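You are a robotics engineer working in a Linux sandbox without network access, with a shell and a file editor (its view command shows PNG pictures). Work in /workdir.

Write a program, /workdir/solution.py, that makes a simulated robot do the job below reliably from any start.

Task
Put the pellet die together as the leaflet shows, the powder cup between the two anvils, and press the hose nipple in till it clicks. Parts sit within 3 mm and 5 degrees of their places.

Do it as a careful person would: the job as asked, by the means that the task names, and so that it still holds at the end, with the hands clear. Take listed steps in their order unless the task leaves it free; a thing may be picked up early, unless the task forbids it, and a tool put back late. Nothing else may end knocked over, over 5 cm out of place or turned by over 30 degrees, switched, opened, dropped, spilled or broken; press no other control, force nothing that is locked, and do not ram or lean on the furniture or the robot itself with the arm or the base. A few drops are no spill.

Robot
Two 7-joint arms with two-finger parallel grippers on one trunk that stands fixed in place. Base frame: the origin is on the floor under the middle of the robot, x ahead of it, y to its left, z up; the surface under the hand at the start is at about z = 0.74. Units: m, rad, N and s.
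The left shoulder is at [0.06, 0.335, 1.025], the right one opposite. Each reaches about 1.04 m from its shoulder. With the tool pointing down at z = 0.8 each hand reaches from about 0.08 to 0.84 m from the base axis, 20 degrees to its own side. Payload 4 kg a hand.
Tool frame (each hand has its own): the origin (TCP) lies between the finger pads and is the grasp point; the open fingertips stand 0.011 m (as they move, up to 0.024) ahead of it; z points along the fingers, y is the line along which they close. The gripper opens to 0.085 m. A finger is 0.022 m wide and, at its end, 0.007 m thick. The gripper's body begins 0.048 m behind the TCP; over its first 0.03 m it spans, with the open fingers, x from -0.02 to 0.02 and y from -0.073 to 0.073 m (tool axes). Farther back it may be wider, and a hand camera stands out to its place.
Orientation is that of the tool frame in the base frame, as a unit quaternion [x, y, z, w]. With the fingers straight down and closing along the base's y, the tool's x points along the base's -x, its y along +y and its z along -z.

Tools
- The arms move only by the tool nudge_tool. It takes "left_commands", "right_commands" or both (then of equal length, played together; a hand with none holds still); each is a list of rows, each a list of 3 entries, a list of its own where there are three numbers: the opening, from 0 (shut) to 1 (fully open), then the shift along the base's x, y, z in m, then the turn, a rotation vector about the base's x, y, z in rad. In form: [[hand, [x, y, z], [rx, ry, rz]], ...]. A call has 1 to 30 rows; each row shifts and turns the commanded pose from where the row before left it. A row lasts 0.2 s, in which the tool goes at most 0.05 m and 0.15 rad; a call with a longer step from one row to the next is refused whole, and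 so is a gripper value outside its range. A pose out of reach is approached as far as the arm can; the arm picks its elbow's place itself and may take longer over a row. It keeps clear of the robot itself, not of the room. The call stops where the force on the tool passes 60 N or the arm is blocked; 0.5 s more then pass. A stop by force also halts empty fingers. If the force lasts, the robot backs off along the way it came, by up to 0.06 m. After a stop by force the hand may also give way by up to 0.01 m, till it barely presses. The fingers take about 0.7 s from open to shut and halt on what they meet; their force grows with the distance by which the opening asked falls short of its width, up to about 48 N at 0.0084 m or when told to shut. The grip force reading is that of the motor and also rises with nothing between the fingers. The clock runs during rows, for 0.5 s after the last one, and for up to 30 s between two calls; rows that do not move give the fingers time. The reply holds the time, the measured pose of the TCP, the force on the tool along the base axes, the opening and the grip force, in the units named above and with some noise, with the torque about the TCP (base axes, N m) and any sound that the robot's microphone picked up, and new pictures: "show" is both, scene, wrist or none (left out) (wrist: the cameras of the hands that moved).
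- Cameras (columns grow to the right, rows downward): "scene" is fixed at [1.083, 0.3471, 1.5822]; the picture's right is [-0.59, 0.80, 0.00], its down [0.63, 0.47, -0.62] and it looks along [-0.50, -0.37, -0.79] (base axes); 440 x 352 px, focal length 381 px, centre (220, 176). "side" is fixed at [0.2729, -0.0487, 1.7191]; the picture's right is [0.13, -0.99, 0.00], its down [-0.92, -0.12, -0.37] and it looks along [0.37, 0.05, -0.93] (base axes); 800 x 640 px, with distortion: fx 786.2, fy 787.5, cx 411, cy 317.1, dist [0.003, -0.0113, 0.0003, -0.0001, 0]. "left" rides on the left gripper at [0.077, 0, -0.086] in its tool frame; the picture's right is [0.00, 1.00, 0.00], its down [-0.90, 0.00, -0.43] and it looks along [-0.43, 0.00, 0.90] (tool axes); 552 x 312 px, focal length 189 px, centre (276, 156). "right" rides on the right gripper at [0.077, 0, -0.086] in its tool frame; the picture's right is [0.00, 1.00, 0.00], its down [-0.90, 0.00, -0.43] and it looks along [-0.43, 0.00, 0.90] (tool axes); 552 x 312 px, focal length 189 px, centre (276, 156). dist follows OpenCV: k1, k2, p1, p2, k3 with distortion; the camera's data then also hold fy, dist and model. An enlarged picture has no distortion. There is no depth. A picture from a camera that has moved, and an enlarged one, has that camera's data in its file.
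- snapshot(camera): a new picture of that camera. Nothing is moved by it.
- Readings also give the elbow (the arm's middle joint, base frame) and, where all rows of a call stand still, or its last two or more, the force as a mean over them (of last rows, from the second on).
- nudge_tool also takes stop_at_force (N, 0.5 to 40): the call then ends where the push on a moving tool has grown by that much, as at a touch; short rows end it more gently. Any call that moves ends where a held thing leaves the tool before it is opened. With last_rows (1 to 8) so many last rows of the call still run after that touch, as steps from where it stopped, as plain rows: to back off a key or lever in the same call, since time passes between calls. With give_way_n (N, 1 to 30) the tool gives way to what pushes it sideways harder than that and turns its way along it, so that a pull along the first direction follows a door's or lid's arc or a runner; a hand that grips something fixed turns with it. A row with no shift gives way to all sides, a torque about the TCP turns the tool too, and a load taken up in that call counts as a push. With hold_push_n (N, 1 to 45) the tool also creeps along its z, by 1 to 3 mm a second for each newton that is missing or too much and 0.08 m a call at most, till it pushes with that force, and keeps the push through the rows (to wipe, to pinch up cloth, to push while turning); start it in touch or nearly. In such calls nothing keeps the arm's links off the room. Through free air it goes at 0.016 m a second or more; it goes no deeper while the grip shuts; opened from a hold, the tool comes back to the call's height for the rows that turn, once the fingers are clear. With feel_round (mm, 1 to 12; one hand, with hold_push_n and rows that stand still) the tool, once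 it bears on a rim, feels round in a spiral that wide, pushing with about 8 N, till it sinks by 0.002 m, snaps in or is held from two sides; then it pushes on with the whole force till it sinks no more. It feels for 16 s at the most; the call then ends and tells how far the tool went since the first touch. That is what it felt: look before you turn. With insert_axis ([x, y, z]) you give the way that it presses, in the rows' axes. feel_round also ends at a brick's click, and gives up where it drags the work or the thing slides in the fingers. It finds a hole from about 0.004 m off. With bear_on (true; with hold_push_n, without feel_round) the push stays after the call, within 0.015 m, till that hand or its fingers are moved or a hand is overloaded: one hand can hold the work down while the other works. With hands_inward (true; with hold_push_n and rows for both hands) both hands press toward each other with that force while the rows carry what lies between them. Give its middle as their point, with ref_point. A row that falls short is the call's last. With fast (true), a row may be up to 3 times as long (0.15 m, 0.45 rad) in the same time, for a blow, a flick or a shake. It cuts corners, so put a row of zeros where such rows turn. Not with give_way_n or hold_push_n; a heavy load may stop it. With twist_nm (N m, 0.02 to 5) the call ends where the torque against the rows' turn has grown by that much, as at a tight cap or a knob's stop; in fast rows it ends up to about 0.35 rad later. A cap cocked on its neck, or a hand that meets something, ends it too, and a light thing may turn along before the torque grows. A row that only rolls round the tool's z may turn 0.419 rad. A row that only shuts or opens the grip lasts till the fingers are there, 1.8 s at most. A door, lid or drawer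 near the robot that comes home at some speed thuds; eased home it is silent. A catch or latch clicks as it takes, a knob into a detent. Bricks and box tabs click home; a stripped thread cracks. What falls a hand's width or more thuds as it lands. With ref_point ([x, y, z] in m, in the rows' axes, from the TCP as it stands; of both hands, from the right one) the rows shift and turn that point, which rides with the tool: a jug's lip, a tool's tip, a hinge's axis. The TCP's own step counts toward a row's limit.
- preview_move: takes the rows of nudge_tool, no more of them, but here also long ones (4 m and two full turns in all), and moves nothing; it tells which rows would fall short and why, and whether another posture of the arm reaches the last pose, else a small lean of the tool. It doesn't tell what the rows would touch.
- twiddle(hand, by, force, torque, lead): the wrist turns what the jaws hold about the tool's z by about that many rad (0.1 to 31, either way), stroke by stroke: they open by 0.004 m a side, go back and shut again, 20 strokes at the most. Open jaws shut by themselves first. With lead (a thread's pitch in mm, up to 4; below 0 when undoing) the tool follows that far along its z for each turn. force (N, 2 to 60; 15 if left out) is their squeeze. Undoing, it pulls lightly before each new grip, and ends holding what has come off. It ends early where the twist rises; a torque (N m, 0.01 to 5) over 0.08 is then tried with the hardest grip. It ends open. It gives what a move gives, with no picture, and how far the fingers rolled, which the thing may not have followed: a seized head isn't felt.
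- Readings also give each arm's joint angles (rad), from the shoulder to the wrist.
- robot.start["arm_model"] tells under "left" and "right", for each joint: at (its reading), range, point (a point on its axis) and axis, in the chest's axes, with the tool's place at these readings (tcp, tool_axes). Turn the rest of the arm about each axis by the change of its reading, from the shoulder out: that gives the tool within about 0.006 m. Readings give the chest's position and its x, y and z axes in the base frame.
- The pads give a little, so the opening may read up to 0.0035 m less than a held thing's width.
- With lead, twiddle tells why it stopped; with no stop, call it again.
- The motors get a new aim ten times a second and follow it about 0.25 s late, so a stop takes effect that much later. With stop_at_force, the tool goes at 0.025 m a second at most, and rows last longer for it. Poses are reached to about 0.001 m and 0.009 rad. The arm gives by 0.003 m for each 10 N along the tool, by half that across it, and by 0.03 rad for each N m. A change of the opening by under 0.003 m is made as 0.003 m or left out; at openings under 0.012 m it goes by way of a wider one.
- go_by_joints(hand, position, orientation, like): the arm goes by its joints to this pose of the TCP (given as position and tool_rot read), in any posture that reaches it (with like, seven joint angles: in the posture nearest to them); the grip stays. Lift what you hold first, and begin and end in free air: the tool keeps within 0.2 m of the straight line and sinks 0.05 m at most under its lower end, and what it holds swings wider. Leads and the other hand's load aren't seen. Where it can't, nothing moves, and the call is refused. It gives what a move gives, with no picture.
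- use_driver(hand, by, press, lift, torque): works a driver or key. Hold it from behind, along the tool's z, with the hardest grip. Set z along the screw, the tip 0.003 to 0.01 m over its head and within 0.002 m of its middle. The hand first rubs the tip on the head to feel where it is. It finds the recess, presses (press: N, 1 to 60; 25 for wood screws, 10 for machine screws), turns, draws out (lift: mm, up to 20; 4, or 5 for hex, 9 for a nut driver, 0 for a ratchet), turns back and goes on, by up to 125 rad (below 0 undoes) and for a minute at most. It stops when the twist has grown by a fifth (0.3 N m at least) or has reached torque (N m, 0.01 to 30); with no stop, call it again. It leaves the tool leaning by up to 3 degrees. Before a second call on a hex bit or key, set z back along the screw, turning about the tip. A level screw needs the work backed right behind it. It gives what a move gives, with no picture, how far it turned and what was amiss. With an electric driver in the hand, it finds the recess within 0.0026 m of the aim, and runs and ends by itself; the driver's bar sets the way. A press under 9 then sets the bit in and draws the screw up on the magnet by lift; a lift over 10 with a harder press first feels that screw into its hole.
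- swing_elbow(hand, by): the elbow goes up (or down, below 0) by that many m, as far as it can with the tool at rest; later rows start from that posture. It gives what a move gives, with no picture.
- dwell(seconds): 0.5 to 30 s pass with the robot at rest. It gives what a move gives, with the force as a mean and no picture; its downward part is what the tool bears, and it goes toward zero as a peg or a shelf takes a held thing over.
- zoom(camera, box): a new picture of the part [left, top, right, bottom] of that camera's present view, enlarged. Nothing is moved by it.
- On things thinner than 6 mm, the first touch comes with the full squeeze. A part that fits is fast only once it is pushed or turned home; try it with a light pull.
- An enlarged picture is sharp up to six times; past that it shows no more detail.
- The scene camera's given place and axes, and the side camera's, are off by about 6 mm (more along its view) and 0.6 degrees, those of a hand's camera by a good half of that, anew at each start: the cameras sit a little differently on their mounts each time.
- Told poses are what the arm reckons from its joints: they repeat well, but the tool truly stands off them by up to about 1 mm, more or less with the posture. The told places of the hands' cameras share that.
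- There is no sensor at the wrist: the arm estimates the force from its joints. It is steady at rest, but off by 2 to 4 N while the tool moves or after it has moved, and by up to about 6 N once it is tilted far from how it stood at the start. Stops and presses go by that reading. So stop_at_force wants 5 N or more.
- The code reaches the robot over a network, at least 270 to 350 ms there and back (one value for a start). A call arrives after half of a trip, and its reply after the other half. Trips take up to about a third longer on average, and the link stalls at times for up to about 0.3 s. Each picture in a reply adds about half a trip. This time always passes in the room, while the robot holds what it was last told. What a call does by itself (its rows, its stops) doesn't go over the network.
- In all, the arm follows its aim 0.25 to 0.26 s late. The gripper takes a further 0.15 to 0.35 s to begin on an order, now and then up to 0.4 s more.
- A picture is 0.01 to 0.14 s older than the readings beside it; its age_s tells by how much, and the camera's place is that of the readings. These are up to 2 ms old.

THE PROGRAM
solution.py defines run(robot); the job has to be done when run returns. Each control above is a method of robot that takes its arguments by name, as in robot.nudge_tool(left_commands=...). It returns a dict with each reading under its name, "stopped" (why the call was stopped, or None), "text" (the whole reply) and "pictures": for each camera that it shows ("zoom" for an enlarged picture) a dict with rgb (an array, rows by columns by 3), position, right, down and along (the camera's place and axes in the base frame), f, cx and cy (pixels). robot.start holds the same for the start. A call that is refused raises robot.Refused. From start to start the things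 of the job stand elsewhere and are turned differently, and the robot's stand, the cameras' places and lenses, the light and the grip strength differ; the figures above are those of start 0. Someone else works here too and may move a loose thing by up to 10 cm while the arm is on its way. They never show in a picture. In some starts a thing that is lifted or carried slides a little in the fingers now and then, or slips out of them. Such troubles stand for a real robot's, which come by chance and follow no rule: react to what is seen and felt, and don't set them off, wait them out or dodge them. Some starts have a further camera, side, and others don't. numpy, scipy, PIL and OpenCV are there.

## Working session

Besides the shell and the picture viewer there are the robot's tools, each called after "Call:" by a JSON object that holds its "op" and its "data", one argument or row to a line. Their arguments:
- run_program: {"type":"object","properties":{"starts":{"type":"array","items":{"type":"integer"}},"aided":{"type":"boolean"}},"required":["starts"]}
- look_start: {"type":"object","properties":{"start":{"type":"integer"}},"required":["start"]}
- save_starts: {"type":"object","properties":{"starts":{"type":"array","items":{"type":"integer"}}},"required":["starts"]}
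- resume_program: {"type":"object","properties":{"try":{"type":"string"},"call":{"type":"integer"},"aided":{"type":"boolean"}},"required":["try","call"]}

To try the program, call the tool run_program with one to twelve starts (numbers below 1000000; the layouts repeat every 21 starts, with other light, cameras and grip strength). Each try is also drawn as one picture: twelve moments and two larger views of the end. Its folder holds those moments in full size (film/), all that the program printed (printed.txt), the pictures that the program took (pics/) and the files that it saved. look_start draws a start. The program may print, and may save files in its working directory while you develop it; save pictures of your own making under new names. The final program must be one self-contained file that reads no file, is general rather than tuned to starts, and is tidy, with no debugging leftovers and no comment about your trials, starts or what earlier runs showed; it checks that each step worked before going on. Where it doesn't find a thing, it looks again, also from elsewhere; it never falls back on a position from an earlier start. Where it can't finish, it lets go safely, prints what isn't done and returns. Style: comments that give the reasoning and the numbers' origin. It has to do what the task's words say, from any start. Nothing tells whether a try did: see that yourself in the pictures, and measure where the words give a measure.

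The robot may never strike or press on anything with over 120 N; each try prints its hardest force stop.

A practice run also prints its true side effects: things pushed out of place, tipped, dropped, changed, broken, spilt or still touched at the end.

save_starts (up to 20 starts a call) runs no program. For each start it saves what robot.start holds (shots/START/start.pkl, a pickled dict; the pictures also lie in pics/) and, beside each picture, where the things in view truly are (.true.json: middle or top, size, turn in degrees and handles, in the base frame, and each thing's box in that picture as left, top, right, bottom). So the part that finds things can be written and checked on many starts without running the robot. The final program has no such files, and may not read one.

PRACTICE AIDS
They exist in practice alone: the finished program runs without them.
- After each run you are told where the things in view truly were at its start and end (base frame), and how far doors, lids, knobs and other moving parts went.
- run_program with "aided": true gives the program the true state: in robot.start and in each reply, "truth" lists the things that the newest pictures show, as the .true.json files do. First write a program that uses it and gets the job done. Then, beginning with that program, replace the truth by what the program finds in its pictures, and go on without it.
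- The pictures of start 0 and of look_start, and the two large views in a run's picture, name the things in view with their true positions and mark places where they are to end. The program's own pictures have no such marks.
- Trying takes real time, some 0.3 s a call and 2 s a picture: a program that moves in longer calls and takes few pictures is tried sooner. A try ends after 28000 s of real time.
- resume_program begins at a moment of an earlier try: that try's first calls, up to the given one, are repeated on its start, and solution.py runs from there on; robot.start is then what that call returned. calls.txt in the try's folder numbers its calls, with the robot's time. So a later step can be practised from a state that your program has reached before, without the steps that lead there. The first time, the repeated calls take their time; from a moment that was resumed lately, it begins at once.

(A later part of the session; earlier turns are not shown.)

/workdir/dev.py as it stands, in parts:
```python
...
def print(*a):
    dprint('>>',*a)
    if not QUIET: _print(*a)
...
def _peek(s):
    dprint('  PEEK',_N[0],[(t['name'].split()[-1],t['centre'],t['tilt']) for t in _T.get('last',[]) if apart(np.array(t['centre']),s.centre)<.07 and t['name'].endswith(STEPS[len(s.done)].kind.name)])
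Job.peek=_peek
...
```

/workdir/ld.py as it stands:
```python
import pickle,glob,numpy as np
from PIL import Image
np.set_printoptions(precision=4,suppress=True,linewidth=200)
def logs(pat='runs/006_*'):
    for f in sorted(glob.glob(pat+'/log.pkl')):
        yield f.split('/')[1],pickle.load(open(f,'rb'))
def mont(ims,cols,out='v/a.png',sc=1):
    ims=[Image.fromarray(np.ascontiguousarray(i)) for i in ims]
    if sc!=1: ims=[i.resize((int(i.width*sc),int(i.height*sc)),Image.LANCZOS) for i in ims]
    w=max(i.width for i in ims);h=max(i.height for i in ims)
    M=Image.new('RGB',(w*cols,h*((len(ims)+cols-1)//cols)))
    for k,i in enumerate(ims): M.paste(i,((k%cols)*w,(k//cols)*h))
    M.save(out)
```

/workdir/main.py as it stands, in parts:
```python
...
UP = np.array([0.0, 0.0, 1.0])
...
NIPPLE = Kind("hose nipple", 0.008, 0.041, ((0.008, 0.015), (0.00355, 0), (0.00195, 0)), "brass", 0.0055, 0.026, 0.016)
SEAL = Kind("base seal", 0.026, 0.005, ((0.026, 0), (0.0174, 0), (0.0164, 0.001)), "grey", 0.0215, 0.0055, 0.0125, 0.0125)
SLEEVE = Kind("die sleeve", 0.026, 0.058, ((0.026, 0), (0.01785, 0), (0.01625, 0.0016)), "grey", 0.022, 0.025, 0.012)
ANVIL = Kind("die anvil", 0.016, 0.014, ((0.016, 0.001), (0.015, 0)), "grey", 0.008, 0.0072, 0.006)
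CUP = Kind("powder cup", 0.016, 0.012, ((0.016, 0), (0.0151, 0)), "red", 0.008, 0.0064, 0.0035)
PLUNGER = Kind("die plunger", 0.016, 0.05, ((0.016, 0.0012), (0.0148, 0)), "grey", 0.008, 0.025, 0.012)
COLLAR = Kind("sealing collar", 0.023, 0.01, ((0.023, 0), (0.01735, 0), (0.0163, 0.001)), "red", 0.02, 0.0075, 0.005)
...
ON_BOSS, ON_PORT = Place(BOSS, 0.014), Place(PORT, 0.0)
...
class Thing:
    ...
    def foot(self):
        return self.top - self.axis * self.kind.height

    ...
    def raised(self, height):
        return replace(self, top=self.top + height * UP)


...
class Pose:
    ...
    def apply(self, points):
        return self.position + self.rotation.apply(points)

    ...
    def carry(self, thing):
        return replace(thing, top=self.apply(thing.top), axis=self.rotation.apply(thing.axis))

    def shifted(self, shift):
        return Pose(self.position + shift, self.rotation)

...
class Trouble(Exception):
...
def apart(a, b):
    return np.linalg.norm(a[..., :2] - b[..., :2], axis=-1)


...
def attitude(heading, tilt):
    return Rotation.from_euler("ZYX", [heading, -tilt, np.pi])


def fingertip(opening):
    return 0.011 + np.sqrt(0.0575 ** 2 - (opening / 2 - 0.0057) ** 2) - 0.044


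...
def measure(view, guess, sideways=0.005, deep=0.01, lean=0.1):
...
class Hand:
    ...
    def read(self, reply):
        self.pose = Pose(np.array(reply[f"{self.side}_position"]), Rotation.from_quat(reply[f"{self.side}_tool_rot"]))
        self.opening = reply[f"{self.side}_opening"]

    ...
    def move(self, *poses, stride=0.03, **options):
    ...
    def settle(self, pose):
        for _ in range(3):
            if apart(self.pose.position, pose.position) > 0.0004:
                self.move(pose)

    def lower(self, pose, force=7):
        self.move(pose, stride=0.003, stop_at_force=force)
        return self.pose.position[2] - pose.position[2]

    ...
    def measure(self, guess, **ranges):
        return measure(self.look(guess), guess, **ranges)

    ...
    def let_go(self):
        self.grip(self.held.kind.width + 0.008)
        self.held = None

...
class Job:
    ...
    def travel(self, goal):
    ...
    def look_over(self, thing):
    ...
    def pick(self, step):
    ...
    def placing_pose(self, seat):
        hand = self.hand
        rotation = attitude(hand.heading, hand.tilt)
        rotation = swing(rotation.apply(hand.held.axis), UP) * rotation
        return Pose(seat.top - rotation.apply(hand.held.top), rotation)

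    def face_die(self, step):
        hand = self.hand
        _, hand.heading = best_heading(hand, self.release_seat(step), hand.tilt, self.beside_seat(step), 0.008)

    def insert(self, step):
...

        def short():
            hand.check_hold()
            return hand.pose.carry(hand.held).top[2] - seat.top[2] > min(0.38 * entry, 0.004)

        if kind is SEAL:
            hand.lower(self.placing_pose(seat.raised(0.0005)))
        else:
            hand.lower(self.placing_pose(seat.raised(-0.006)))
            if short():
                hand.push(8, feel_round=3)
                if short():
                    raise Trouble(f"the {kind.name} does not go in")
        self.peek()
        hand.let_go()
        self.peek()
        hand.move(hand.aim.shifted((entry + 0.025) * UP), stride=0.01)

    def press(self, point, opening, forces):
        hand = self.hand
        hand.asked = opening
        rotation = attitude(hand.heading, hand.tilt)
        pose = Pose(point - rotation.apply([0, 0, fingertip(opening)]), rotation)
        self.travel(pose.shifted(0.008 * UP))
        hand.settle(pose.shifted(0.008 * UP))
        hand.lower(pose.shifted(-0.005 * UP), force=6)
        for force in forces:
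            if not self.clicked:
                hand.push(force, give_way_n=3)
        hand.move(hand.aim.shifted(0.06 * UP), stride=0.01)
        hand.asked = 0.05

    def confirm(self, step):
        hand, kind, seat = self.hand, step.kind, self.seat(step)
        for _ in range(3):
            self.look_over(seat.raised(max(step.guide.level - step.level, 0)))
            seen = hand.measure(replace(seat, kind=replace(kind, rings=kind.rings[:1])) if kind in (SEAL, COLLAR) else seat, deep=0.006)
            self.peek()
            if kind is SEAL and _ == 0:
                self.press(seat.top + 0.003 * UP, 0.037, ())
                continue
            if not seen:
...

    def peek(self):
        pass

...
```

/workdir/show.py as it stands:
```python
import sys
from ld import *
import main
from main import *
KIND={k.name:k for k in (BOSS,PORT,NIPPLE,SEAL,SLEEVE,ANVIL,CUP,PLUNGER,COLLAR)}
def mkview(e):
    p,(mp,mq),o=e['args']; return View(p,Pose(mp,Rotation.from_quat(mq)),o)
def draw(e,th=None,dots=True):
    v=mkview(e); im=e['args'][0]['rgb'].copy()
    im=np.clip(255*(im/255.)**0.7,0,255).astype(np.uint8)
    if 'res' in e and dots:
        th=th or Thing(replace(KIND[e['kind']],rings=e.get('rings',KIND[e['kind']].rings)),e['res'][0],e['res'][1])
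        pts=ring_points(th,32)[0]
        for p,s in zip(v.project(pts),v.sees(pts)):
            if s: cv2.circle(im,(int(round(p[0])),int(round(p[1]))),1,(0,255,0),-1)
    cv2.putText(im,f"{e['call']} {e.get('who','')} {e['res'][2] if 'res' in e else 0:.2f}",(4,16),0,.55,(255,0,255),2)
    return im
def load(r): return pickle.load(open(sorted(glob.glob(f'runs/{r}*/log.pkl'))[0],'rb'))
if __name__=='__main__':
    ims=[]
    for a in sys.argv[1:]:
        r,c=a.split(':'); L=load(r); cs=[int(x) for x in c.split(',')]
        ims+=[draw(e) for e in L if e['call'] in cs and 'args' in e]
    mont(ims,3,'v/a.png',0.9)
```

```bash
cd /workdir && J=1 ./lg 018_start53 | grep -E "^#(1|3|5) " ; ./lg 018_start53 | sed -n '/PLAN base seal/,/PLAN garnet/p'
```

```text
#1 t9.5 go_by l n1 ask0.0 {'hand': 'left'} [0.5959 0.2501 1.0598] F [0.5 -0.7 1.5] o 0.0853 g 0.1  J [-0.3 0.3 -0.7 1.6 0.4 0.9 -0.5]
#3 t17.1 go_by r n1 ask0.0 {'hand': 'right'} [0.5954 -0.2 1.0596] F [-0.8 -0.7 -0.7] o 0.0853 g 0.2  J [-0.2 0.4 -0.7 1.5 0.5 0.9 -0.6]
#5 t19.1 l n2 ask85.0  [0.5958 0.25 1.0599] F [0.4 -0.4 1.6] o 0.0853 g 0.0  J [-0.3 0.3 -0.7 1.6 0.4 0.9 -0.5]
PLAN base seal left [-17.  16.]
#61 t102.4 l n13 ask24.5  [0.5676 0.1747 0.8442] F [-0.5 -0.4 1.5] o 0.0239 g 0.0 
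#62 MEAS aim_at seal ok sup 0.75 top [0.6176 0.1626 0.7586] d [ 1.  -0.2  1.1] lean 0.7 err [-0.4  0.6  0.1] tt 0
#63 t106.2 l n5 ask24.5  [0.6198 0.1832 0.7932] F [0.5 -0.9 1.9] o 0.0239 g 0.1 
#64 MEAS aim_at seal ok sup 0.86 top [0.6177 0.1623 0.7592] d [ 0.1 -0.3  0.6] lean 0.2 err [-0.3  0.3  0.7] tt 0
#65 t108.7 l n5 ask24.5 {'saf': 8} [0.6197 0.1821 0.78] F [1.2 0.6 2.0] o 0.0239 g 0.1 
#66 t110.2 l n1 ask0.0  [0.6206 0.1827 0.7814] F [2.5 1.6 3.8] o 0.0105 g 50.6 
#67 t111.6 l n3 ask0.0  [0.6194 0.182 0.8022] F [1.6 -0.7 -1.1] o 0.0099 g 50.6 
#68 MEAS check_hold seal ok sup 0.86 top [0.6121 0.1621 0.781 ] d [-4.1  0.5  0.6] lean 4.2 err [-0.1  0.1  0.5] tt 4
#69 t114.9 l n9 ask0.0  [0.6514 0.0069 0.8468] F [-0.2 0.5 1.0] o 0.0099 g 50.6 
#70 MEAS check_hold seal ok sup 0.89 top [ 0.6407 -0.0117  0.8252] d [-0.2  0.  -0.3] lean 4.7 err [-0.5 -0.6 -0.3] tt 4
#71 MEAS insert base ok sup 0.99 top [ 0.6958 -0.0157  0.7758] d [-1.5 -1.  -0.7] lean 0.2 err [-0.2  0.4 -0.2] tt 0
#72 t118.0 l n5 ask0.0  [0.7052 0.0032 0.8063] F [-0.2 -0.2 2.1] o 0.0099 g 50.9 
#73 MEAS check_hold seal ok sup 0.89 top [ 0.6955 -0.0155  0.7853] d [0.  0.1 0.3] lean 0.2 err [-0.5  0.5 -0.2] tt 0
PEEK 73 [('seal' [0.696 -0.016 0.783] 0)]
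#74 t119.8 l n2 ask0.0 {'saf': 7} [0.706 0.0029 0.8038] F [-0.7 0.8 2.1] o 0.0099 g 51.0 
PEEK 74 [('seal' [0.697 -0.016 0.78] 0)]
#75 t121.3 l n1 ask20.5  [0.7058 0.003 0.8038] F [-0.7 0.7 2.3] o 0.0205 g 0.0 
PEEK 75 [('seal' [0.696 -0.016 0.773] 10)]
#76 t122.8 l n3 ask20.5  [0.7056 0.0034 0.8282] F [-0.9 0.4 0.2] o 0.0205 g 0.2 
#77 t124.4 l n4 ask20.5  [0.6497 0.0061 0.8444] F [2.0 -0.5 1.8] o 0.0205 g 0.1 
#78 MEAS confirm seal ok sup 0.95 top [ 0.6961 -0.0148  0.7754] d [0.3 0.8 8.5] lean 8.7 err [-0.   0.8 -0.1] tt 10
PEEK 78 [('seal' [0.696 -0.016 0.773] 10)]
#79 t127.5 l n5 ask37.0  [0.6903 -0.0127 0.8021] F [-0.6 0.2 5.5] o 0.0375 g 0.4 
#80 t129.2 l n5 ask37.0 {'saf': 6} [0.6911 -0.0128 0.7985] F [0.0 -0.5 2.3] o 0.0375 g 0.3 stopped in row 4 (left hand): FORCE
#81 t131.5 l n7 ask37.0  [0.6901 -0.0128 0.8595] F [0.6 -0.1 0.8] o 0.0375 g 0.0 
#82 t132.9 l n3 ask50.0  [0.6497 0.0065 0.8431] F [0.3 1.3 2.9] o 0.0505 g 0.1 
#83 MEAS confirm seal ok sup 0.93 top [ 0.6964 -0.0156  0.7741] d [0.6 0.1 7.2] lean 0.6 err [ 0.4  0.5 -0.4] tt 2
PEEK 83 [('seal' [0.696 -0.016 0.772] 2)]
>> NOT CONFIRMED base seal
PLAN die sleeve left [-0. 16.]
#84 t136.8 l n12 ask64.0  [0.6193 0.3309 0.8459] F [1.3 -1.6 1.7] o 0.0645 g 0.1 
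#85 MEAS aim_at sleeve ok sup 0.96 top [0.6697 0.3329 0.7981] d [ 0.4 -0.7 -0.2] lean 0.4 err [-0.5  0.   0.1] tt 0
#86 t139.1 l n3 ask64.0  [0.6699 0.332 0.8289] F [0.5 0.1 1.8] o 0.0645 g 0.0 
#87 MEAS aim_at sleeve ok sup 0.96 top [0.6698 0.3333 0.7985] d [0.1 0.4 0.4] lean 0.3 err [-0.3  0.4  0.5] tt 0
#88 t142.8 l n11 ask64.0 {'saf': 8} [0.6698 0.3338 0.7961] F [1.1 0.0 1.4] o 0.0645 g 0.1 
#89 t144.3 l n1 ask40.0  [0.6698 0.3337 0.7961] F [1.4 0.4 1.4] o 0.0508 g 50.8 
#90 t145.7 l n3 ask40.0  [0.6691 0.3339 0.8179] F [1.1 -1.0 -4.9] o 0.0508 g 50.4 
#91 MEAS check_hold sleeve ok sup 0.96 top [0.67   0.3335 0.8207] d [ 0.3  0.3 -0.1] lean 0.2 err [ 0.1 -0.4  0.7] tt 0
#92 t150.1 l n14 ask40.0  [0.6498 0.0067 0.8733] F [1.5 -0.6 -4.1] o 0.0508 g 50.3 
#93 MEAS check_hold sleeve ok sup 0.97 top [0.6499 0.0061 0.8762] d [-0.   0.  -0.1] lean 0.7 err [0.2 0.3 0.2] tt 1
#94 MEAS insert base ok sup 1.00 top [ 0.6955 -0.0154  0.776 ] d [-0.2  0.3  0.2] lean 0.0 err [-0.5  0.7 -0. ] tt 0
#95 t153.2 l n5 ask40.0  [0.6953 -0.0148 0.8355] F [0.9 -0.5 -4.7] o 0.0508 g 50.4 
#96 MEAS check_hold sleeve ok sup 0.97 top [ 0.6954 -0.0148  0.8385] d [-0.  0. -0.] lean 0.1 err [0.5 0.3 0.5] tt 0
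PEEK 96 [('sleeve' [0.695 -0.015 0.809] 0)]
#97 t155.8 l n7 ask40.0 {'saf': 7} [0.6959 -0.0145 0.8303] F [0.3 -0.8 -2.9] o 0.0508 g 51.0 stopped in row 6 (left hand): FORCE
#98 MEAS check_hold sleeve ok sup 0.98 top [ 0.6962 -0.0153  0.8328] d [ 0. -0.  0.] lean 0.2 err [ 0.1 -0.2  0.8] tt 0
#99 t173.9 l n10 ask40.0 {'hold_push_n': 8 'feel_round': 3} [0.6975 -0.0168 0.824] F [-3.7 5.4 4.6] o 0.0508 g 50.6 the left tool went since the first touch: [0.0017 -0.0021 -0.0061]
#100 MEAS check_hold sleeve ok sup 0.99 top [ 0.6987 -0.0179  0.8267] d [ 0.9 -0.4  0.2] lean 3.1 err [0.6 0.3 0.8] tt 3
PEEK 100 [('sleeve' [0.697 -0.017 0.797] 3)]
#101 t177.3 l n1 ask60.0  [0.6975 -0.0169 0.8244] F [0.9 -0.1 1.7] o 0.0608 g 0.0 
PEEK 101 [('sleeve' [0.697 -0.017 0.797] 3)]
#102 t179.0 l n4 ask60.0  [0.6993 -0.0199 0.8562] F [1.7 -1.1 0.8] o 0.0608 g 0.1 
#103 t180.4 l n3 ask60.0  [0.6505 0.0074 0.8729] F [1.5 -1.3 1.1] o 0.0608 g 0.0 
#104 MEAS confirm sleeve ok sup 0.98 top [ 0.6981 -0.0177  0.8262] d [ 2.6 -2.3  1.2] lean 2.9 err [-0.   0.2  0.2] tt 3
PEEK 104 [('sleeve' [0.697 -0.017 0.797] 3)]
>> NOT CONFIRMED die sleeve
#105 t185.0 l n15 ask60.0  [0.5594 0.4007 0.979] F [0.7 -0.4 0.9] o 0.0608 g 0.1 
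PLAN die anvil right [ 8. 16.]
#106 t187.7 r n9 ask44.0  [0.5953 -0.2601 0.8627] F [0.1 -0.8 -0.6] o 0.0443 g 0.1 
#107 MEAS aim_at anvil ok sup 1.00 top [ 0.6461 -0.2561  0.7606] d [-0.3 -0.5 -0.4] lean 0.6 err [1.2 0.9 0.6] tt 0
#108 t190.4 r n6 ask44.0  [0.6453 -0.2558 0.7938] F [-0.1 0.1 -1.0] o 0.0443 g 0.0 
#109 MEAS aim_at anvil ok sup 0.94 top [ 0.6459 -0.256   0.7603] d [-0.3  0.1 -0.3] lean 0.3 err [0.9 1.  0.3] tt 0
#110 t193.1 r n6 ask44.0 {'saf': 8} [0.645 -0.2567 0.7791] F [-1.5 -1.3 0.7] o 0.0443 g 0.1 
#111 t195.2 r n1 ask26.0  [0.6449 -0.2567 0.7791] F [-1.4 -1.3 0.8] o 0.0319 g 29.6 
#112 t196.7 r n3 ask26.0  [0.6438 -0.2563 0.8007] F [-1.0 -1.8 -2.5] o 0.0319 g 29.9 
#113 MEAS check_hold anvil ok sup 0.93 top [ 0.6454 -0.2558  0.7818] d [ 0.2 -0.5  0.1] lean 0.2 err [1.4 0.2 0.8] tt 0
#114 t200.6 r n12 ask26.0  [0.6478 -0.0362 0.8718] F [-0.8 -2.2 1.3] o 0.0319 g 29.9 
#115 MEAS check_hold anvil ok sup 0.93 top [ 0.6488 -0.0357  0.8529] d [ 0. -0.  0.] lean 0.3 err [ 0.8  0.4 -0.1] tt 0
#116 MEAS insert sleeve ok sup 0.95 top [ 0.6992 -0.0169  0.8268] d [ 3.7 -1.6  1.8] lean 0.3 err [2.1 0.2 0.8] tt 3
#117 t203.5 r n4 ask26.0  [0.6986 -0.0172 0.8637] F [-0.4 0.3 -0.6] o 0.0319 g 29.6 
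#118 MEAS check_hold anvil ok sup 0.90 top [ 0.6991 -0.0173  0.844 ] d [-0.  -0.  -0.1] lean 0.2 err [1.1 0.7 0. ] tt 0
#119 t205.2 r n1 ask26.0  [0.6979 -0.0177 0.8635] F [0.5 -0.1 -1.3] o 0.0319 g 29.1 
#120 t206.2 r n1 ask26.0  [0.6979 -0.0177 0.8635] F [0.3 -0.2 -1.2] o 0.0319 g 29.4 
#121 t207.3 r n1 ask26.0  [0.6979 -0.0177 0.8635] F [0.5 -0.4 -1.3] o 0.0319 g 29.0 
PEEK 121 [('anvil' [0.698 -0.018 0.837] 0)]
#122 t209.6 r n6 ask26.0 {'saf': 7} [0.6981 -0.0166 0.8521] F [0.6 -1.1 -0.4] o 0.0319 g 30.3 stopped in row 6 (right hand): FORCE
#123 MEAS check_hold anvil ok sup 0.90 top [ 0.6992 -0.0157  0.8334] d [0.  0.  0.1] lean 0.7 err [1.2 0.4 0.4] tt 1
PEEK 123 [('anvil' [0.698 -0.016 0.826] 1)]
#124 t212.0 r n1 ask40.0  [0.6986 -0.0177 0.8526] F [0.2 -0.3 0.3] o 0.04 g 0.1 
PEEK 124 [('anvil' [0.697 -0.016 0.783] 0)]
#125 t213.6 r n4 ask40.0  [0.6984 -0.0173 0.885] F [-0.1 -2.2 -0.4] o 0.04 g 0.2 
#126 t215.1 r n3 ask40.0  [0.6518 -0.0393 0.873] F [-1.1 -0.2 0.5] o 0.04 g 0.1 
#127 MEAS confirm anvil ok sup 0.95 top [ 0.698  -0.0152  0.7907] d [-1.2  1.7 -1.1] lean 0.9 err [1.1 0.7 0.7] tt 0
PEEK 127 [('anvil' [0.697 -0.016 0.783] 0)]
PLAN powder cup right [ 0. 16.]
#128 t218.8 r n11 ask44.0  [0.5799 -0.3305 0.8663] F [0.4 -1.4 0.0] o 0.044 g 0.1 
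#129 MEAS aim_at cup ok sup 1.00 top [ 0.6316 -0.3321  0.7596] d [ 0.  -0.9 -0.7] lean 0.3 err [ 1.6 -0.1  1.6] tt 0
#130 t221.3 r n5 ask44.0  [0.6315 -0.3319 0.7929] F [0.3 -1.4 0.0] o 0.044 g 0.1 
#131 MEAS aim_at cup ok sup 1.00 top [ 0.6315 -0.332   0.759 ] d [-0.1  0.1 -0.6] lean 0.2 err [1.5 0.  1. ] tt 0
#132 t224.6 r n5 ask44.0 {'saf': 8} [0.6305 -0.3321 0.7783] F [-0.3 0.2 -1.2] o 0.044 g 0.1 
#133 t226.0 r n1 ask28.5  [0.6309 -0.3323 0.7796] F [0.1 -0.2 1.4] o 0.0319 g 17.3 
#134 t228.3 r n3 ask28.5  [0.6311 -0.3321 0.7999] F [0.6 -2.3 -0.6] o 0.0319 g 16.8 
#135 MEAS check_hold cup ok sup 0.96 top [ 0.6318 -0.3318  0.7792] d [ 0.1 -0.3  0.2] lean 0.2 err [1.8 0.2 1.2] tt 0
#136 t232.5 r n14 ask28.5  [0.6522 -0.0381 0.8724] F [-0.4 -2.3 0.2] o 0.0319 g 17.2 
#137 MEAS check_hold cup ok sup 0.98 top [ 0.653  -0.0378  0.852 ] d [0.  0.  0.1] lean 0.5 err [1.1 0.3 1. ] tt 0
#138 MEAS insert sleeve ok sup 1.00 top [ 0.6991 -0.0154  0.8264] d [-0.1  1.5 -0.4] lean 0.2 err [2.  0.6 0.4] tt 2
#139 t235.2 r n3 ask28.5  [0.6993 -0.0156 0.8638] F [-0.2 0.0 1.0] o 0.0319 g 16.9 
#140 MEAS check_hold cup ok sup 0.93 top [ 0.6997 -0.015   0.8426] d [ 0. -0.  0.] lean 0.2 err [1.6 1.  1.6] tt 0
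#141 t236.9 r n1 ask28.5  [0.699 -0.0153 0.862] F [-0.2 -1.0 0.5] o 0.0319 g 17.0 
#142 t238.0 r n1 ask28.5  [0.6989 -0.0156 0.863] F [-0.6 -1.5 0.6] o 0.0319 g 17.1 
PEEK 142 [('cup' [0.698 -0.016 0.835] 0)]
#143 t240.4 r n6 ask28.5 {'saf': 7} [0.6979 -0.0152 0.852] F [0.4 -3.1 2.2] o 0.0319 g 16.6 stopped in row 6 (right hand): FORCE
#144 MEAS check_hold cup ok sup 1.00 top [ 0.6987 -0.0143  0.8313] d [-0.  0.  0.] lean 0.3 err [1.6 0.7 1.3] tt 0
PEEK 144 [('cup' [0.697 -0.015 0.824] 0)]
#145 t242.4 r n1 ask40.0  [0.6982 -0.0161 0.852] F [0.3 -2.7 0.6] o 0.0409 g 0.0 
PEEK 145 [('cup' [0.697 -0.015 0.796] 0)]
#146 t244.1 r n4 ask40.0  [0.6985 -0.0154 0.8826] F [-1.0 -0.3 0.7] o 0.0409 g 0.0 
#147 t245.6 r n3 ask40.0  [0.6526 -0.0369 0.8713] F [0.6 -1.1 0.2] o 0.0409 g 0.2 
#148 MEAS confirm cup ok sup 0.93 top [ 0.6981 -0.0144  0.8034] d [-1.1  1.  -0. ] lean 0.8 err [1.1 0.6 1.4] tt 0
PEEK 148 [('cup' [0.697 -0.015 0.796] 0)]
PLAN die anvil right [-0. 16.]
#149 t249.3 r n11 ask44.0  [0.6466 -0.3361 0.8655] F [0.8 -2.3 -0.5] o 0.0437 g 0.1 
#150 MEAS aim_at anvil ok sup 1.00 top [ 0.6979 -0.3392  0.7606] d [-0.2 -0.9 -0.7] lean 0.6 err [ 0.9 -0.2  0.6] tt 0
#151 t251.8 r n5 ask44.0  [0.6972 -0.3393 0.7933] F [-0.2 -0.9 0.2] o 0.0437 g 0.0 
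#152 MEAS aim_at anvil ok sup 0.96 top [ 0.6976 -0.3389  0.7604] d [-0.4  0.4 -0.1] lean 0.4 err [0.6 0.1 0.4] tt 0
#153 t254.3 r n5 ask44.0 {'saf': 8} [0.6967 -0.3387 0.7787] F [-0.9 -1.5 -0.1] o 0.0437 g 0.2 
#154 t256.5 r n1 ask26.0  [0.6966 -0.3388 0.7787] F [-1.1 -1.1 -0.1] o 0.0319 g 29.3 
#155 t257.9 r n3 ask26.0  [0.6964 -0.3387 0.8009] F [-0.4 -1.4 -0.3] o 0.0319 g 29.0 
#156 MEAS check_hold anvil ok sup 0.91 top [ 0.6975 -0.3384  0.782 ] d [0.2 0.  0.1] lean 0.2 err [1.5 0.6 0. ] tt 0
#157 t262.5 r n15 ask26.0  [0.6524 -0.0353 0.8719] F [1.5 -1.6 -0.6] o 0.0319 g 29.5 
#158 MEAS check_hold anvil ok sup 0.91 top [ 0.6535 -0.035   0.8537] d [0.  0.  0.1] lean 0.2 err [0.5 1.  0.7] tt 0
#159 MEAS insert sleeve ok sup 0.97 top [ 0.6988 -0.0147  0.8263] d [-0.4  0.7 -0.1] lean 0.2 err [1.7 0.3 0.3] tt 2
#160 t265.5 r n4 ask26.0  [0.6981 -0.0151 0.8622] F [-0.5 -1.7 -0.1] o 0.0319 g 29.6 
#161 MEAS check_hold anvil ok sup 0.90 top [ 0.6988 -0.0144  0.8436] d [-0.  -0.  -0.1] lean 0.2 err [0.8 0.6 0.6] tt 0
PEEK 161 [('anvil' [0.697 -0.016 0.783] 0) ('anvil' [0.698 -0.015 0.836] 0)]
#162 t268.4 r n6 ask26.0 {'saf': 7} [0.698 -0.0152 0.8517] F [0.3 -0.8 1.7] o 0.0319 g 29.8 stopped in row 6 (right hand): FORCE
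#163 MEAS check_hold anvil ok sup 0.85 top [ 0.699  -0.0142  0.8334] d [0.  0.  0.1] lean 0.2 err [1.  0.8 0.4] tt 0
PEEK 163 [('anvil' [0.697 -0.016 0.783] 0) ('anvil' [0.698 -0.015 0.826] 0)]
#164 t270.5 r n1 ask40.0  [0.6979 -0.0152 0.8516] F [1.0 -0.6 1.6] o 0.0409 g 0.0 
PEEK 164 [('anvil' [0.697 -0.016 0.783] 0) ('anvil' [0.697 -0.015 0.809] 0)]
#165 t272.2 r n4 ask40.0  [0.6979 -0.0144 0.8838] F [0.2 -0.9 0.4] o 0.0409 g 0.0 
#166 t273.7 r n3 ask40.0  [0.6515 -0.0361 0.8721] F [0.5 0.4 1.7] o 0.0409 g 0.1 
#167 MEAS confirm anvil ok sup 0.83 top [ 0.6982 -0.0143  0.8165] d [-0.5  0.4 -0.8] lean 2.3 err [1.4 0.5 0.5] tt 0
PEEK 167 [('anvil' [0.697 -0.016 0.783] 0) ('anvil' [0.697 -0.015 0.809] 0)]
PLAN die plunger right [14. 16.]
#168 t276.6 r n6 ask44.0  [0.6726 -0.1791 0.8645] F [-0.1 -1.6 1.2] o 0.0437 g 0.2 
#169 MEAS aim_at plunger ok sup 0.95 top [ 0.7228 -0.1686  0.7905] d [-0.4 -0.4 -0.3] lean 1.0 err [0.9 0.8 0.5] tt 0
#170 t278.9 r n4 ask44.0  [0.7219 -0.1685 0.8232] F [-0.9 -0.3 -0.9] o 0.0437 g 0.0 
#171 MEAS aim_at plunger ok sup 0.96 top [ 0.7224 -0.1687  0.7904] d [-0.4 -0.1 -0.1] lean 0.3 err [0.6 0.3 0.4] tt 0
#172 t282.6 r n11 ask44.0 {'saf': 8} [0.7217 -0.169 0.7908] F [-0.8 -0.5 -0.4] o 0.0437 g 0.0 
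#173 t284.2 r n1 ask20.0  [0.7221 -0.1691 0.7906] F [-0.6 0.0 0.2] o 0.0316 g 50.8 
#174 t285.7 r n3 ask20.0  [0.7216 -0.1686 0.8126] F [0.8 -0.1 -2.5] o 0.0316 g 50.7 
#175 MEAS check_hold plunger ok sup 0.86 top [ 0.7225 -0.1684  0.8124] d [ 0.  -0.3  0.2] lean 0.3 err [1.6 0.6 0.4] tt 0
#176 t289.2 r n10 ask20.0  [0.6522 -0.0363 0.8904] F [1.2 -1.0 -3.6] o 0.0316 g 50.2 
#177 MEAS check_hold plunger ok sup 0.90 top [ 0.6527 -0.0361  0.8901] d [ 0. -0. -0.] lean 0.2 err [0.7 0.8 0.1] tt 0
#178 MEAS insert sleeve ok sup 1.00 top [ 0.6987 -0.0147  0.8263] d [-0.1 -0.  -0. ] lean 0.1 err [1.7 0.3 0.3] tt 2
#179 t291.8 r n3 ask20.0  [0.6988 -0.0153 0.8805] F [-0.4 -1.8 -2.9] o 0.0316 g 50.4 
#180 MEAS check_hold plunger ok sup 0.88 top [ 0.6991 -0.0147  0.88  ] d [-0. -0. -0.] lean 0.1 err [1.  0.4 0. ] tt 0
#181 t293.5 r n1 ask20.0  [0.6985 -0.0151 0.8804] F [-0.5 -1.6 -3.2] o 0.0316 g 51.1 
PEEK 181 [('plunger' [0.698 -0.015 0.855] 0)]
#182 t295.5 r n7 ask20.0 {'saf': 7} [0.6991 -0.0146 0.8737] F [-1.0 -1.4 -2.1] o 0.0316 g 50.5 stopped in row 6 (right hand): FORCE
#183 MEAS check_hold plunger ok sup 0.88 top [ 0.6993 -0.0142  0.8733] d [ 0.  0. -0.] lean 0.1 err [1.2 0.9 0.3] tt 0
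#184 t298.9 r n10 ask20.0 {'hold_push_n': 8 'feel_round': 3} [0.6986 -0.0146 0.8667] F [-1.6 -0.3 -2.0] o 0.0316 g 50.2 the right tool went since the first touch: [-0.0003 0.0002 -0.0065] | stopped in row 10 (right hand): it sank and bears again or is held fro
#185 MEAS check_hold plunger ok sup 0.86 top [ 0.699  -0.0141  0.8664] d [0. 0. 0.] lean 0.4 err [0.9 0.8 0.4] tt 1
PEEK 185 [('plunger' [0.698 -0.015 0.841] 1)]
#186 t300.9 r n1 ask40.0  [0.6988 -0.0145 0.8666] F [-1.2 0.3 0.0] o 0.04 g 0.1 
PEEK 186 [('plunger' [0.698 -0.015 0.841] 0)]
#187 t302.6 r n4 ask40.0  [0.6986 -0.0151 0.901] F [-0.1 -0.7 -0.7] o 0.04 g 0.1 
#188 t304.1 r n3 ask40.0  [0.6518 -0.0362 0.9128] F [-0.5 -0.8 0.3] o 0.04 g 0.0 
#189 MEAS confirm plunger ok sup 0.97 top [ 0.6986 -0.0144  0.8665] d [-0.1  0.2 -0.8] lean 1.3 err [1.  1.  0.5] tt 0
PEEK 189 [('plunger' [0.698 -0.015 0.841] 0)]
#190 t308.4 r n14 ask40.0  [0.559 -0.3999 0.9806] F [0.8 -3.2 -0.7] o 0.04 g 0.0 
PLAN sealing collar left [-7. 28.]
#191 t312.4 l n15 ask58.0  [0.868 0.2317 0.9032] F [1.4 -0.6 1.8] o 0.0577 g 0.0 
#192 MEAS aim_at collar ok sup 0.93 top [0.8977 0.2311 0.7502] d [0.9 0.3 1.2] lean 1.8 err [-0.3  1.3  0.2] tt 0
#193 t315.4 l n7 ask58.0  [0.8913 0.2308 0.7834] F [1.3 -0.7 3.9] o 0.0577 g 0.1 
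#194 MEAS aim_at collar ok sup 0.94 top [0.8981 0.2306 0.7503] d [ 0.4 -0.6  0. ] lean 0.3 err [0.1 0.6 0.3] tt 0
#195 t318.1 l n6 ask58.0 {'saf': 8} [0.8928 0.2313 0.7665] F [1.1 -0.3 2.1] o 0.0577 g 0.1 
#196 t319.6 l n1 ask41.0  [0.8927 0.2314 0.7667] F [0.6 -0.3 2.0] o 0.0459 g 29.9 
#197 t321.1 l n3 ask41.0  [0.8921 0.2315 0.7892] F [0.4 -0.9 0.4] o 0.0459 g 29.3 
#198 MEAS check_hold collar ok sup 0.89 top [0.8978 0.2304 0.7722] d [ 0.3  0.1 -0.5] lean 0.4 err [-0.2  0.5  0.2] tt 0
#199 t325.8 l n16 ask41.0  [0.6516 0.0082 0.908] F [-0.6 -1.4 1.6] o 0.0459 g 29.6 
#200 MEAS check_hold collar ok sup 0.89 top [0.6564 0.0048 0.8912] d [ 0.  -0.   0.2] lean 0.2 err [ 0.4 -0.2  0.2] tt 0
#201 MEAS insert plunger ok sup 0.96 top [ 0.6975 -0.0149  0.8655] d [-1.1 -0.3 -1.8] lean 0.1 err [-0.4  0.1 -0.5] tt 0
#202 t328.4 l n3 ask41.0  [0.6927 -0.0124 0.8961] F [0.6 -0.8 2.1] o 0.0459 g 29.0 
#203 MEAS check_hold collar ok sup 0.92 top [ 0.6976 -0.0157  0.8794] d [-0. -0. -0.] lean 0.5 err [-0.4  0.3  0.4] tt 0
#204 t330.2 l n1 ask41.0  [0.6925 -0.0121 0.8956] F [0.2 -0.7 1.7] o 0.0459 g 29.9 
PEEK 204 [('collar' [0.697 -0.016 0.874] 1)]
#205 t334.6 l n17 ask41.0 {'saf': 7} [0.6929 -0.0124 0.8523] F [0.9 0.3 2.7] o 0.0459 g 29.8 stopped in row 17 (left hand): FORCE
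#206 MEAS check_hold collar NO sup 0.44 top [ 0.6979 -0.0159  0.8354] d [ 0.  -0.1 -0.5] lean 3.1 err [ 0.1  0.2 -0.6] tt 1
PEEK 206 [('collar' [0.698 -0.016 0.831] 1)]
#207 t337.4 l n1 ask54.0  [0.6929 -0.0125 0.8523] F [1.0 -0.2 1.8] o 0.0549 g 0.0 
PEEK 207 [('collar' [0.698 -0.016 0.83] 1)]
#208 t339.7 l n7 ask54.0  [0.693 -0.0119 0.9179] F [0.7 -1.2 -0.8] o 0.0549 g 0.0 
#209 t341.0 l n2 ask54.0  [0.6711 -0.0045 0.9057] F [0.9 0.8 1.5] o 0.0549 g 0.1 
#210 MEAS confirm collar ok sup 1.00 top [ 0.6979 -0.0156  0.8356] d [ 0.3 -0.7  1. ] lean 0.8 err [-0.2  0.4  0.6] tt 1
PEEK 210 [('collar' [0.698 -0.016 0.83] 1)]
#211 t345.6 l n16 ask54.0  [0.5603 0.3996 0.9803] F [1.0 -0.3 1.9] o 0.0549 g 0.0 
```

```bash
cd /workdir && ./lg 018_start43 | sed -n '/PLAN base seal/,/PLAN die anvil/p' | grep -E "PEEK|saf|hold_push|confirm"; python show.py 018_start53:64,68,73,78,83,104,127,148,167
```

```text
#64 t101.5 l n5 ask24.5 {'saf': 8} [0.7002 0.1911 0.7789] F [0.1 -0.5 -0.1] o 0.0244 g 0.1 
PEEK 75 [('seal' [0.71 -0.079 0.783] 1)]
#76 t115.7 l n1 ask0.0 {'saf': 7} [0.7198 -0.0606 0.8037] F [-1.0 -0.3 0.6] o 0.0089 g 47.0 
PEEK 76 [('seal' [0.709 -0.08 0.78] 1)]
PEEK 77 [('seal' [0.709 -0.08 0.775] 7)]
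#80 MEAS confirm seal ok sup 0.95 top [ 0.7083 -0.08    0.7773] d [-1.2 -0.4 10.6] lean 6.5 err [-0.4  0.1 -0.2] tt 7
PEEK 80 [('seal' [0.709 -0.08 0.775] 7)]
#84 t127.5 l n5 ask37.0 {'saf': 6} [0.7039 -0.0762 0.798] F [-1.7 0.2 0.5] o 0.0366 g 0.2 stopped in row 4 (left hand): FORCE
#87 MEAS confirm seal ok sup 0.94 top [ 0.7101 -0.08    0.7747] d [ 0.5 -0.4  8. ] lean 11.8 err [-0.4 -0.7 -0.8] tt 16
PEEK 87 [('seal' [0.71 -0.079 0.773] 16)]
#92 t139.6 l n11 ask64.0 {'saf': 8} [0.8229 0.0344 0.7957] F [-1.2 -0.8 0.1] o 0.0644 g 0.1 
PEEK 102 [('sleeve' [0.709 -0.079 0.81] 1)]
#103 t153.4 l n7 ask40.0 {'saf': 7} [0.7069 -0.0777 0.8308] F [0.0 0.3 -1.5] o 0.0514 g 46.9 stopped in row 6 (left hand): FORCE
#105 t171.4 l n10 ask40.0 {'hold_push_n': 8 'feel_round': 3} [0.7072 -0.0782 0.8238] F [0.6 2.3 0.9] o 0.0514 g 46.7 the left tool went since the first touch: [0.0003 -0.0005 -0.0072]
PEEK 106 [('sleeve' [0.71 -0.08 0.796] 0)]
PEEK 107 [('sleeve' [0.71 -0.08 0.796] 0)]
#110 MEAS confirm sleeve ok sup 0.99 top [ 0.7094 -0.08    0.8251] d [-0.3 -0.6 -0.3] lean 0.3 err [-0.5 -0.1  0.1] tt 0
PEEK 110 [('sleeve' [0.71 -0.08 0.796] 0)]
```

View /workdir/v/a.png

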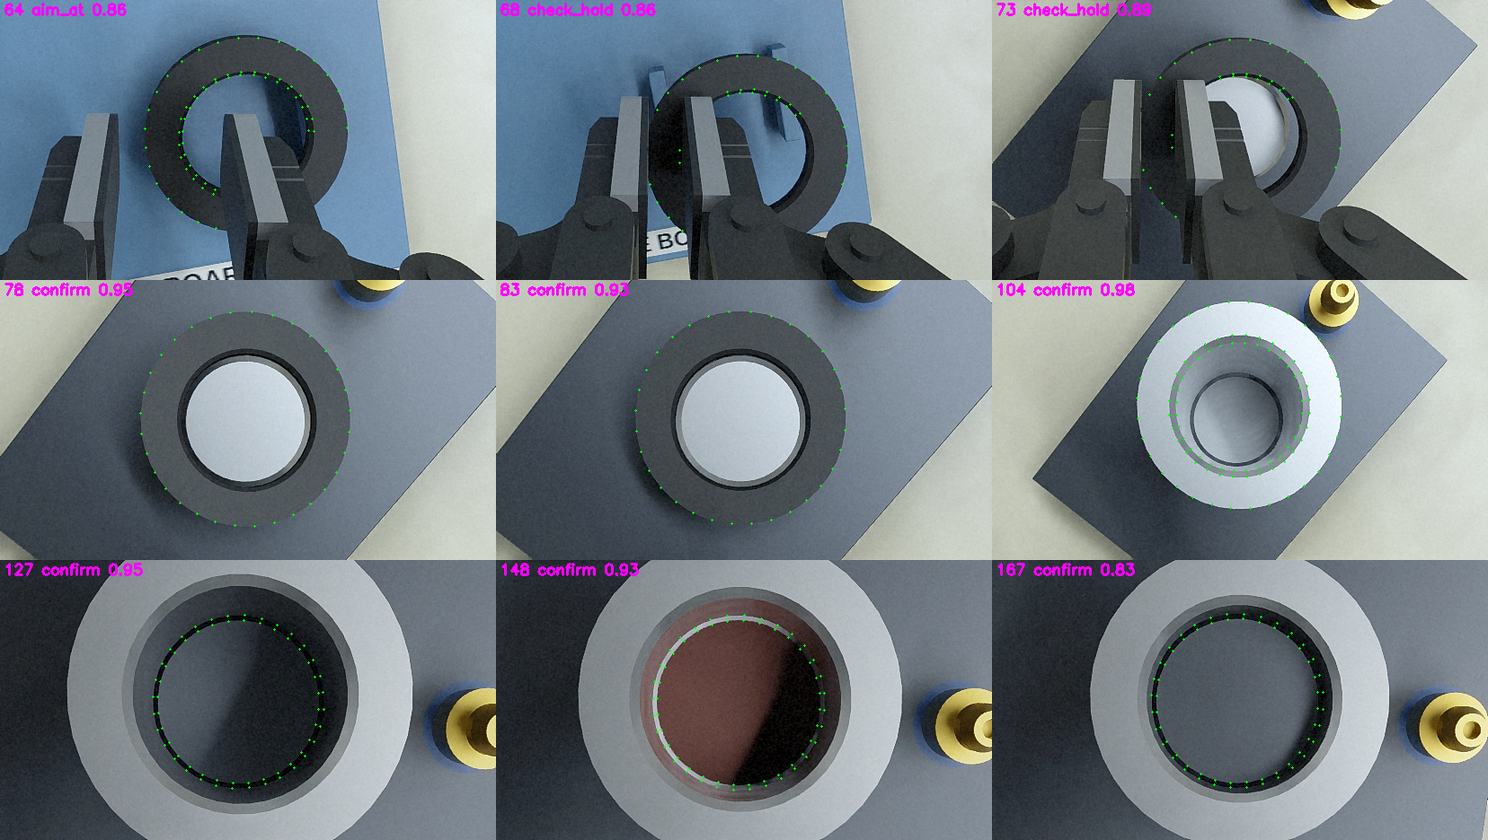

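```bash
cd /workdir && python - <<'EOF'
s=open('main.py').read()
def rep(a,b,n=1):
    global s
    assert s.count(a)>=1,a
    if n==1: assert s.count(a)==1,(a,s.count(a))
    s=s.replace(a,b)
def between(a,b,new):
    global s
    i=s.index(a); j=s.index(b,i); s=s[:i]+new+s[j:]
between("        def short():","    def peek(self):",'''        def short():
            return hand.pose.carry(hand.held).top[2] - seat.top[2] > min(0.38 * entry, 0.004)

        if kind is SEAL:
            hand.lower(self.placing_pose(seat.raised(0.0005)))
        else:
            hand.lower(self.placing_pose(seat.raised(-0.006)))
            if short():
                hand.push(8, feel_round=3)
                if short():
                    raise Trouble(f"the {kind.name} does not go in")
        self.peek()
        hand.let_go()
        self.peek()
        hand.move(hand.aim.shifted((entry + 0.025) * UP), stride=0.01)

    def press(self, step, seen, force):
        hand, kind = self.hand, step.kind
        hand.asked = 0.036 if kind in (SEAL, SLEEVE, COLLAR) else 0.0
        rotation = attitude(hand.heading, hand.tilt)
        contact = rotation.apply([-0.009 if hand.asked else 0, 0, fingertip(hand.asked)])
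        pose = Pose(seen.top - contact, rotation)
        above = pose.shifted(max(self.seat(step.guide).top[2] - seen.top[2], 0) * UP + 0.009 * UP)
        self.travel(above)
        hand.settle(above)
        if kind is NIPPLE:
            hand.lower(pose.shifted(-0.005 * UP), force=6)
            for push in range(18, 43, 6):
                if not self.clicked:
                    hand.push(push, give_way_n=3)
        else:
            depth = min(seen.top[2] - self.seat(step).top[2], 0.015) + 0.008
            hand.lower(pose.shifted(-depth * UP), force=force)
        hand.move(hand.aim.shifted(0.06 * UP), stride=0.01)
        hand.asked = 0.05

    def inspect(self, step):
        hand, kind, seat, guide = self.hand, step.kind, self.seat(step), self.seat(step.guide)
        if kind in (SEAL, COLLAR):
            seat.kind = replace(kind, rings=kind.rings[:1])
        perched = seat.raised(guide.top[2] - seat.foot[2])
        self.face_die(step)
        hand.asked = 0.05
        self.look_over(seat.raised(max(guide.top[2] - seat.top[2], 0)))
        seen = hand.measure(seat, deep=0.006)
        self.peek()
        if seen and abs(seen.top[2] - seat.top[2]) < 0.006 and seen.support > 0.7:
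            return replace(seen, kind=kind)
        if kind in (ANVIL, CUP, PLUNGER):
            below = self.seat(ON_BOSS if self.done[-1].kind is SLEEVE else self.done[-1])
            floor = hand.measure(below, deep=0.004, lean=0.01)
            if floor and abs(floor.top[2] - below.top[2]) < 0.004 and floor.support > 0.7:
                return None
        self.look_over(perched)
        seen = hand.measure(perched.raised(-0.006), sideways=0.012, deep=0.01)
        return replace(seen, kind=kind) if seen and seen.support > 0.7 and seen.top[2] > seat.top[2] else None

    def confirm(self, step):
        seat = self.seat(step)
        for force in (15, 25, None):
            seen = self.inspect(step)
            if not seen:
                return False
            if apart(seen.top, seat.top) > 0.004:
                self.loose.insert(0, seen)
                return False
            high, lean = (0.0015, 2.5) if force else (0.003, 5)
            if seen.top[2] - seat.top[2] < high + 0.0015 * (step.kind is NIPPLE) and seen.lean < lean and self.clicked:
                return True
            if force:
                self.press(step, seen, force)
        raise Trouble(f"the {step.kind.name} does not go home")

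    def fit(self, step):
        for attempt in range(7):
            try:
                if not self.hand.held:
                    if attempt and self.confirm(step):
                        self.done.append(step)
                        return
                    self.pick(step)
                self.insert(step)
            except Trouble as trouble:
                print(f"Trying again: {trouble}.")
        raise Trouble(f"the {step.kind.name} could not be fitted")

''')
open('main.py','w').write(s)
s=open('dev.py').read()
rep("if apart(np.array(t['centre']),s.centre)<.07 and","if s.centre is not None and apart(np.array(t['centre']),s.centre)<.07 and")
open('dev.py','w').write(s)
EOF
cat main.py dev.py > solution.py; python -c "import solution"
```

```text
(no output)
```

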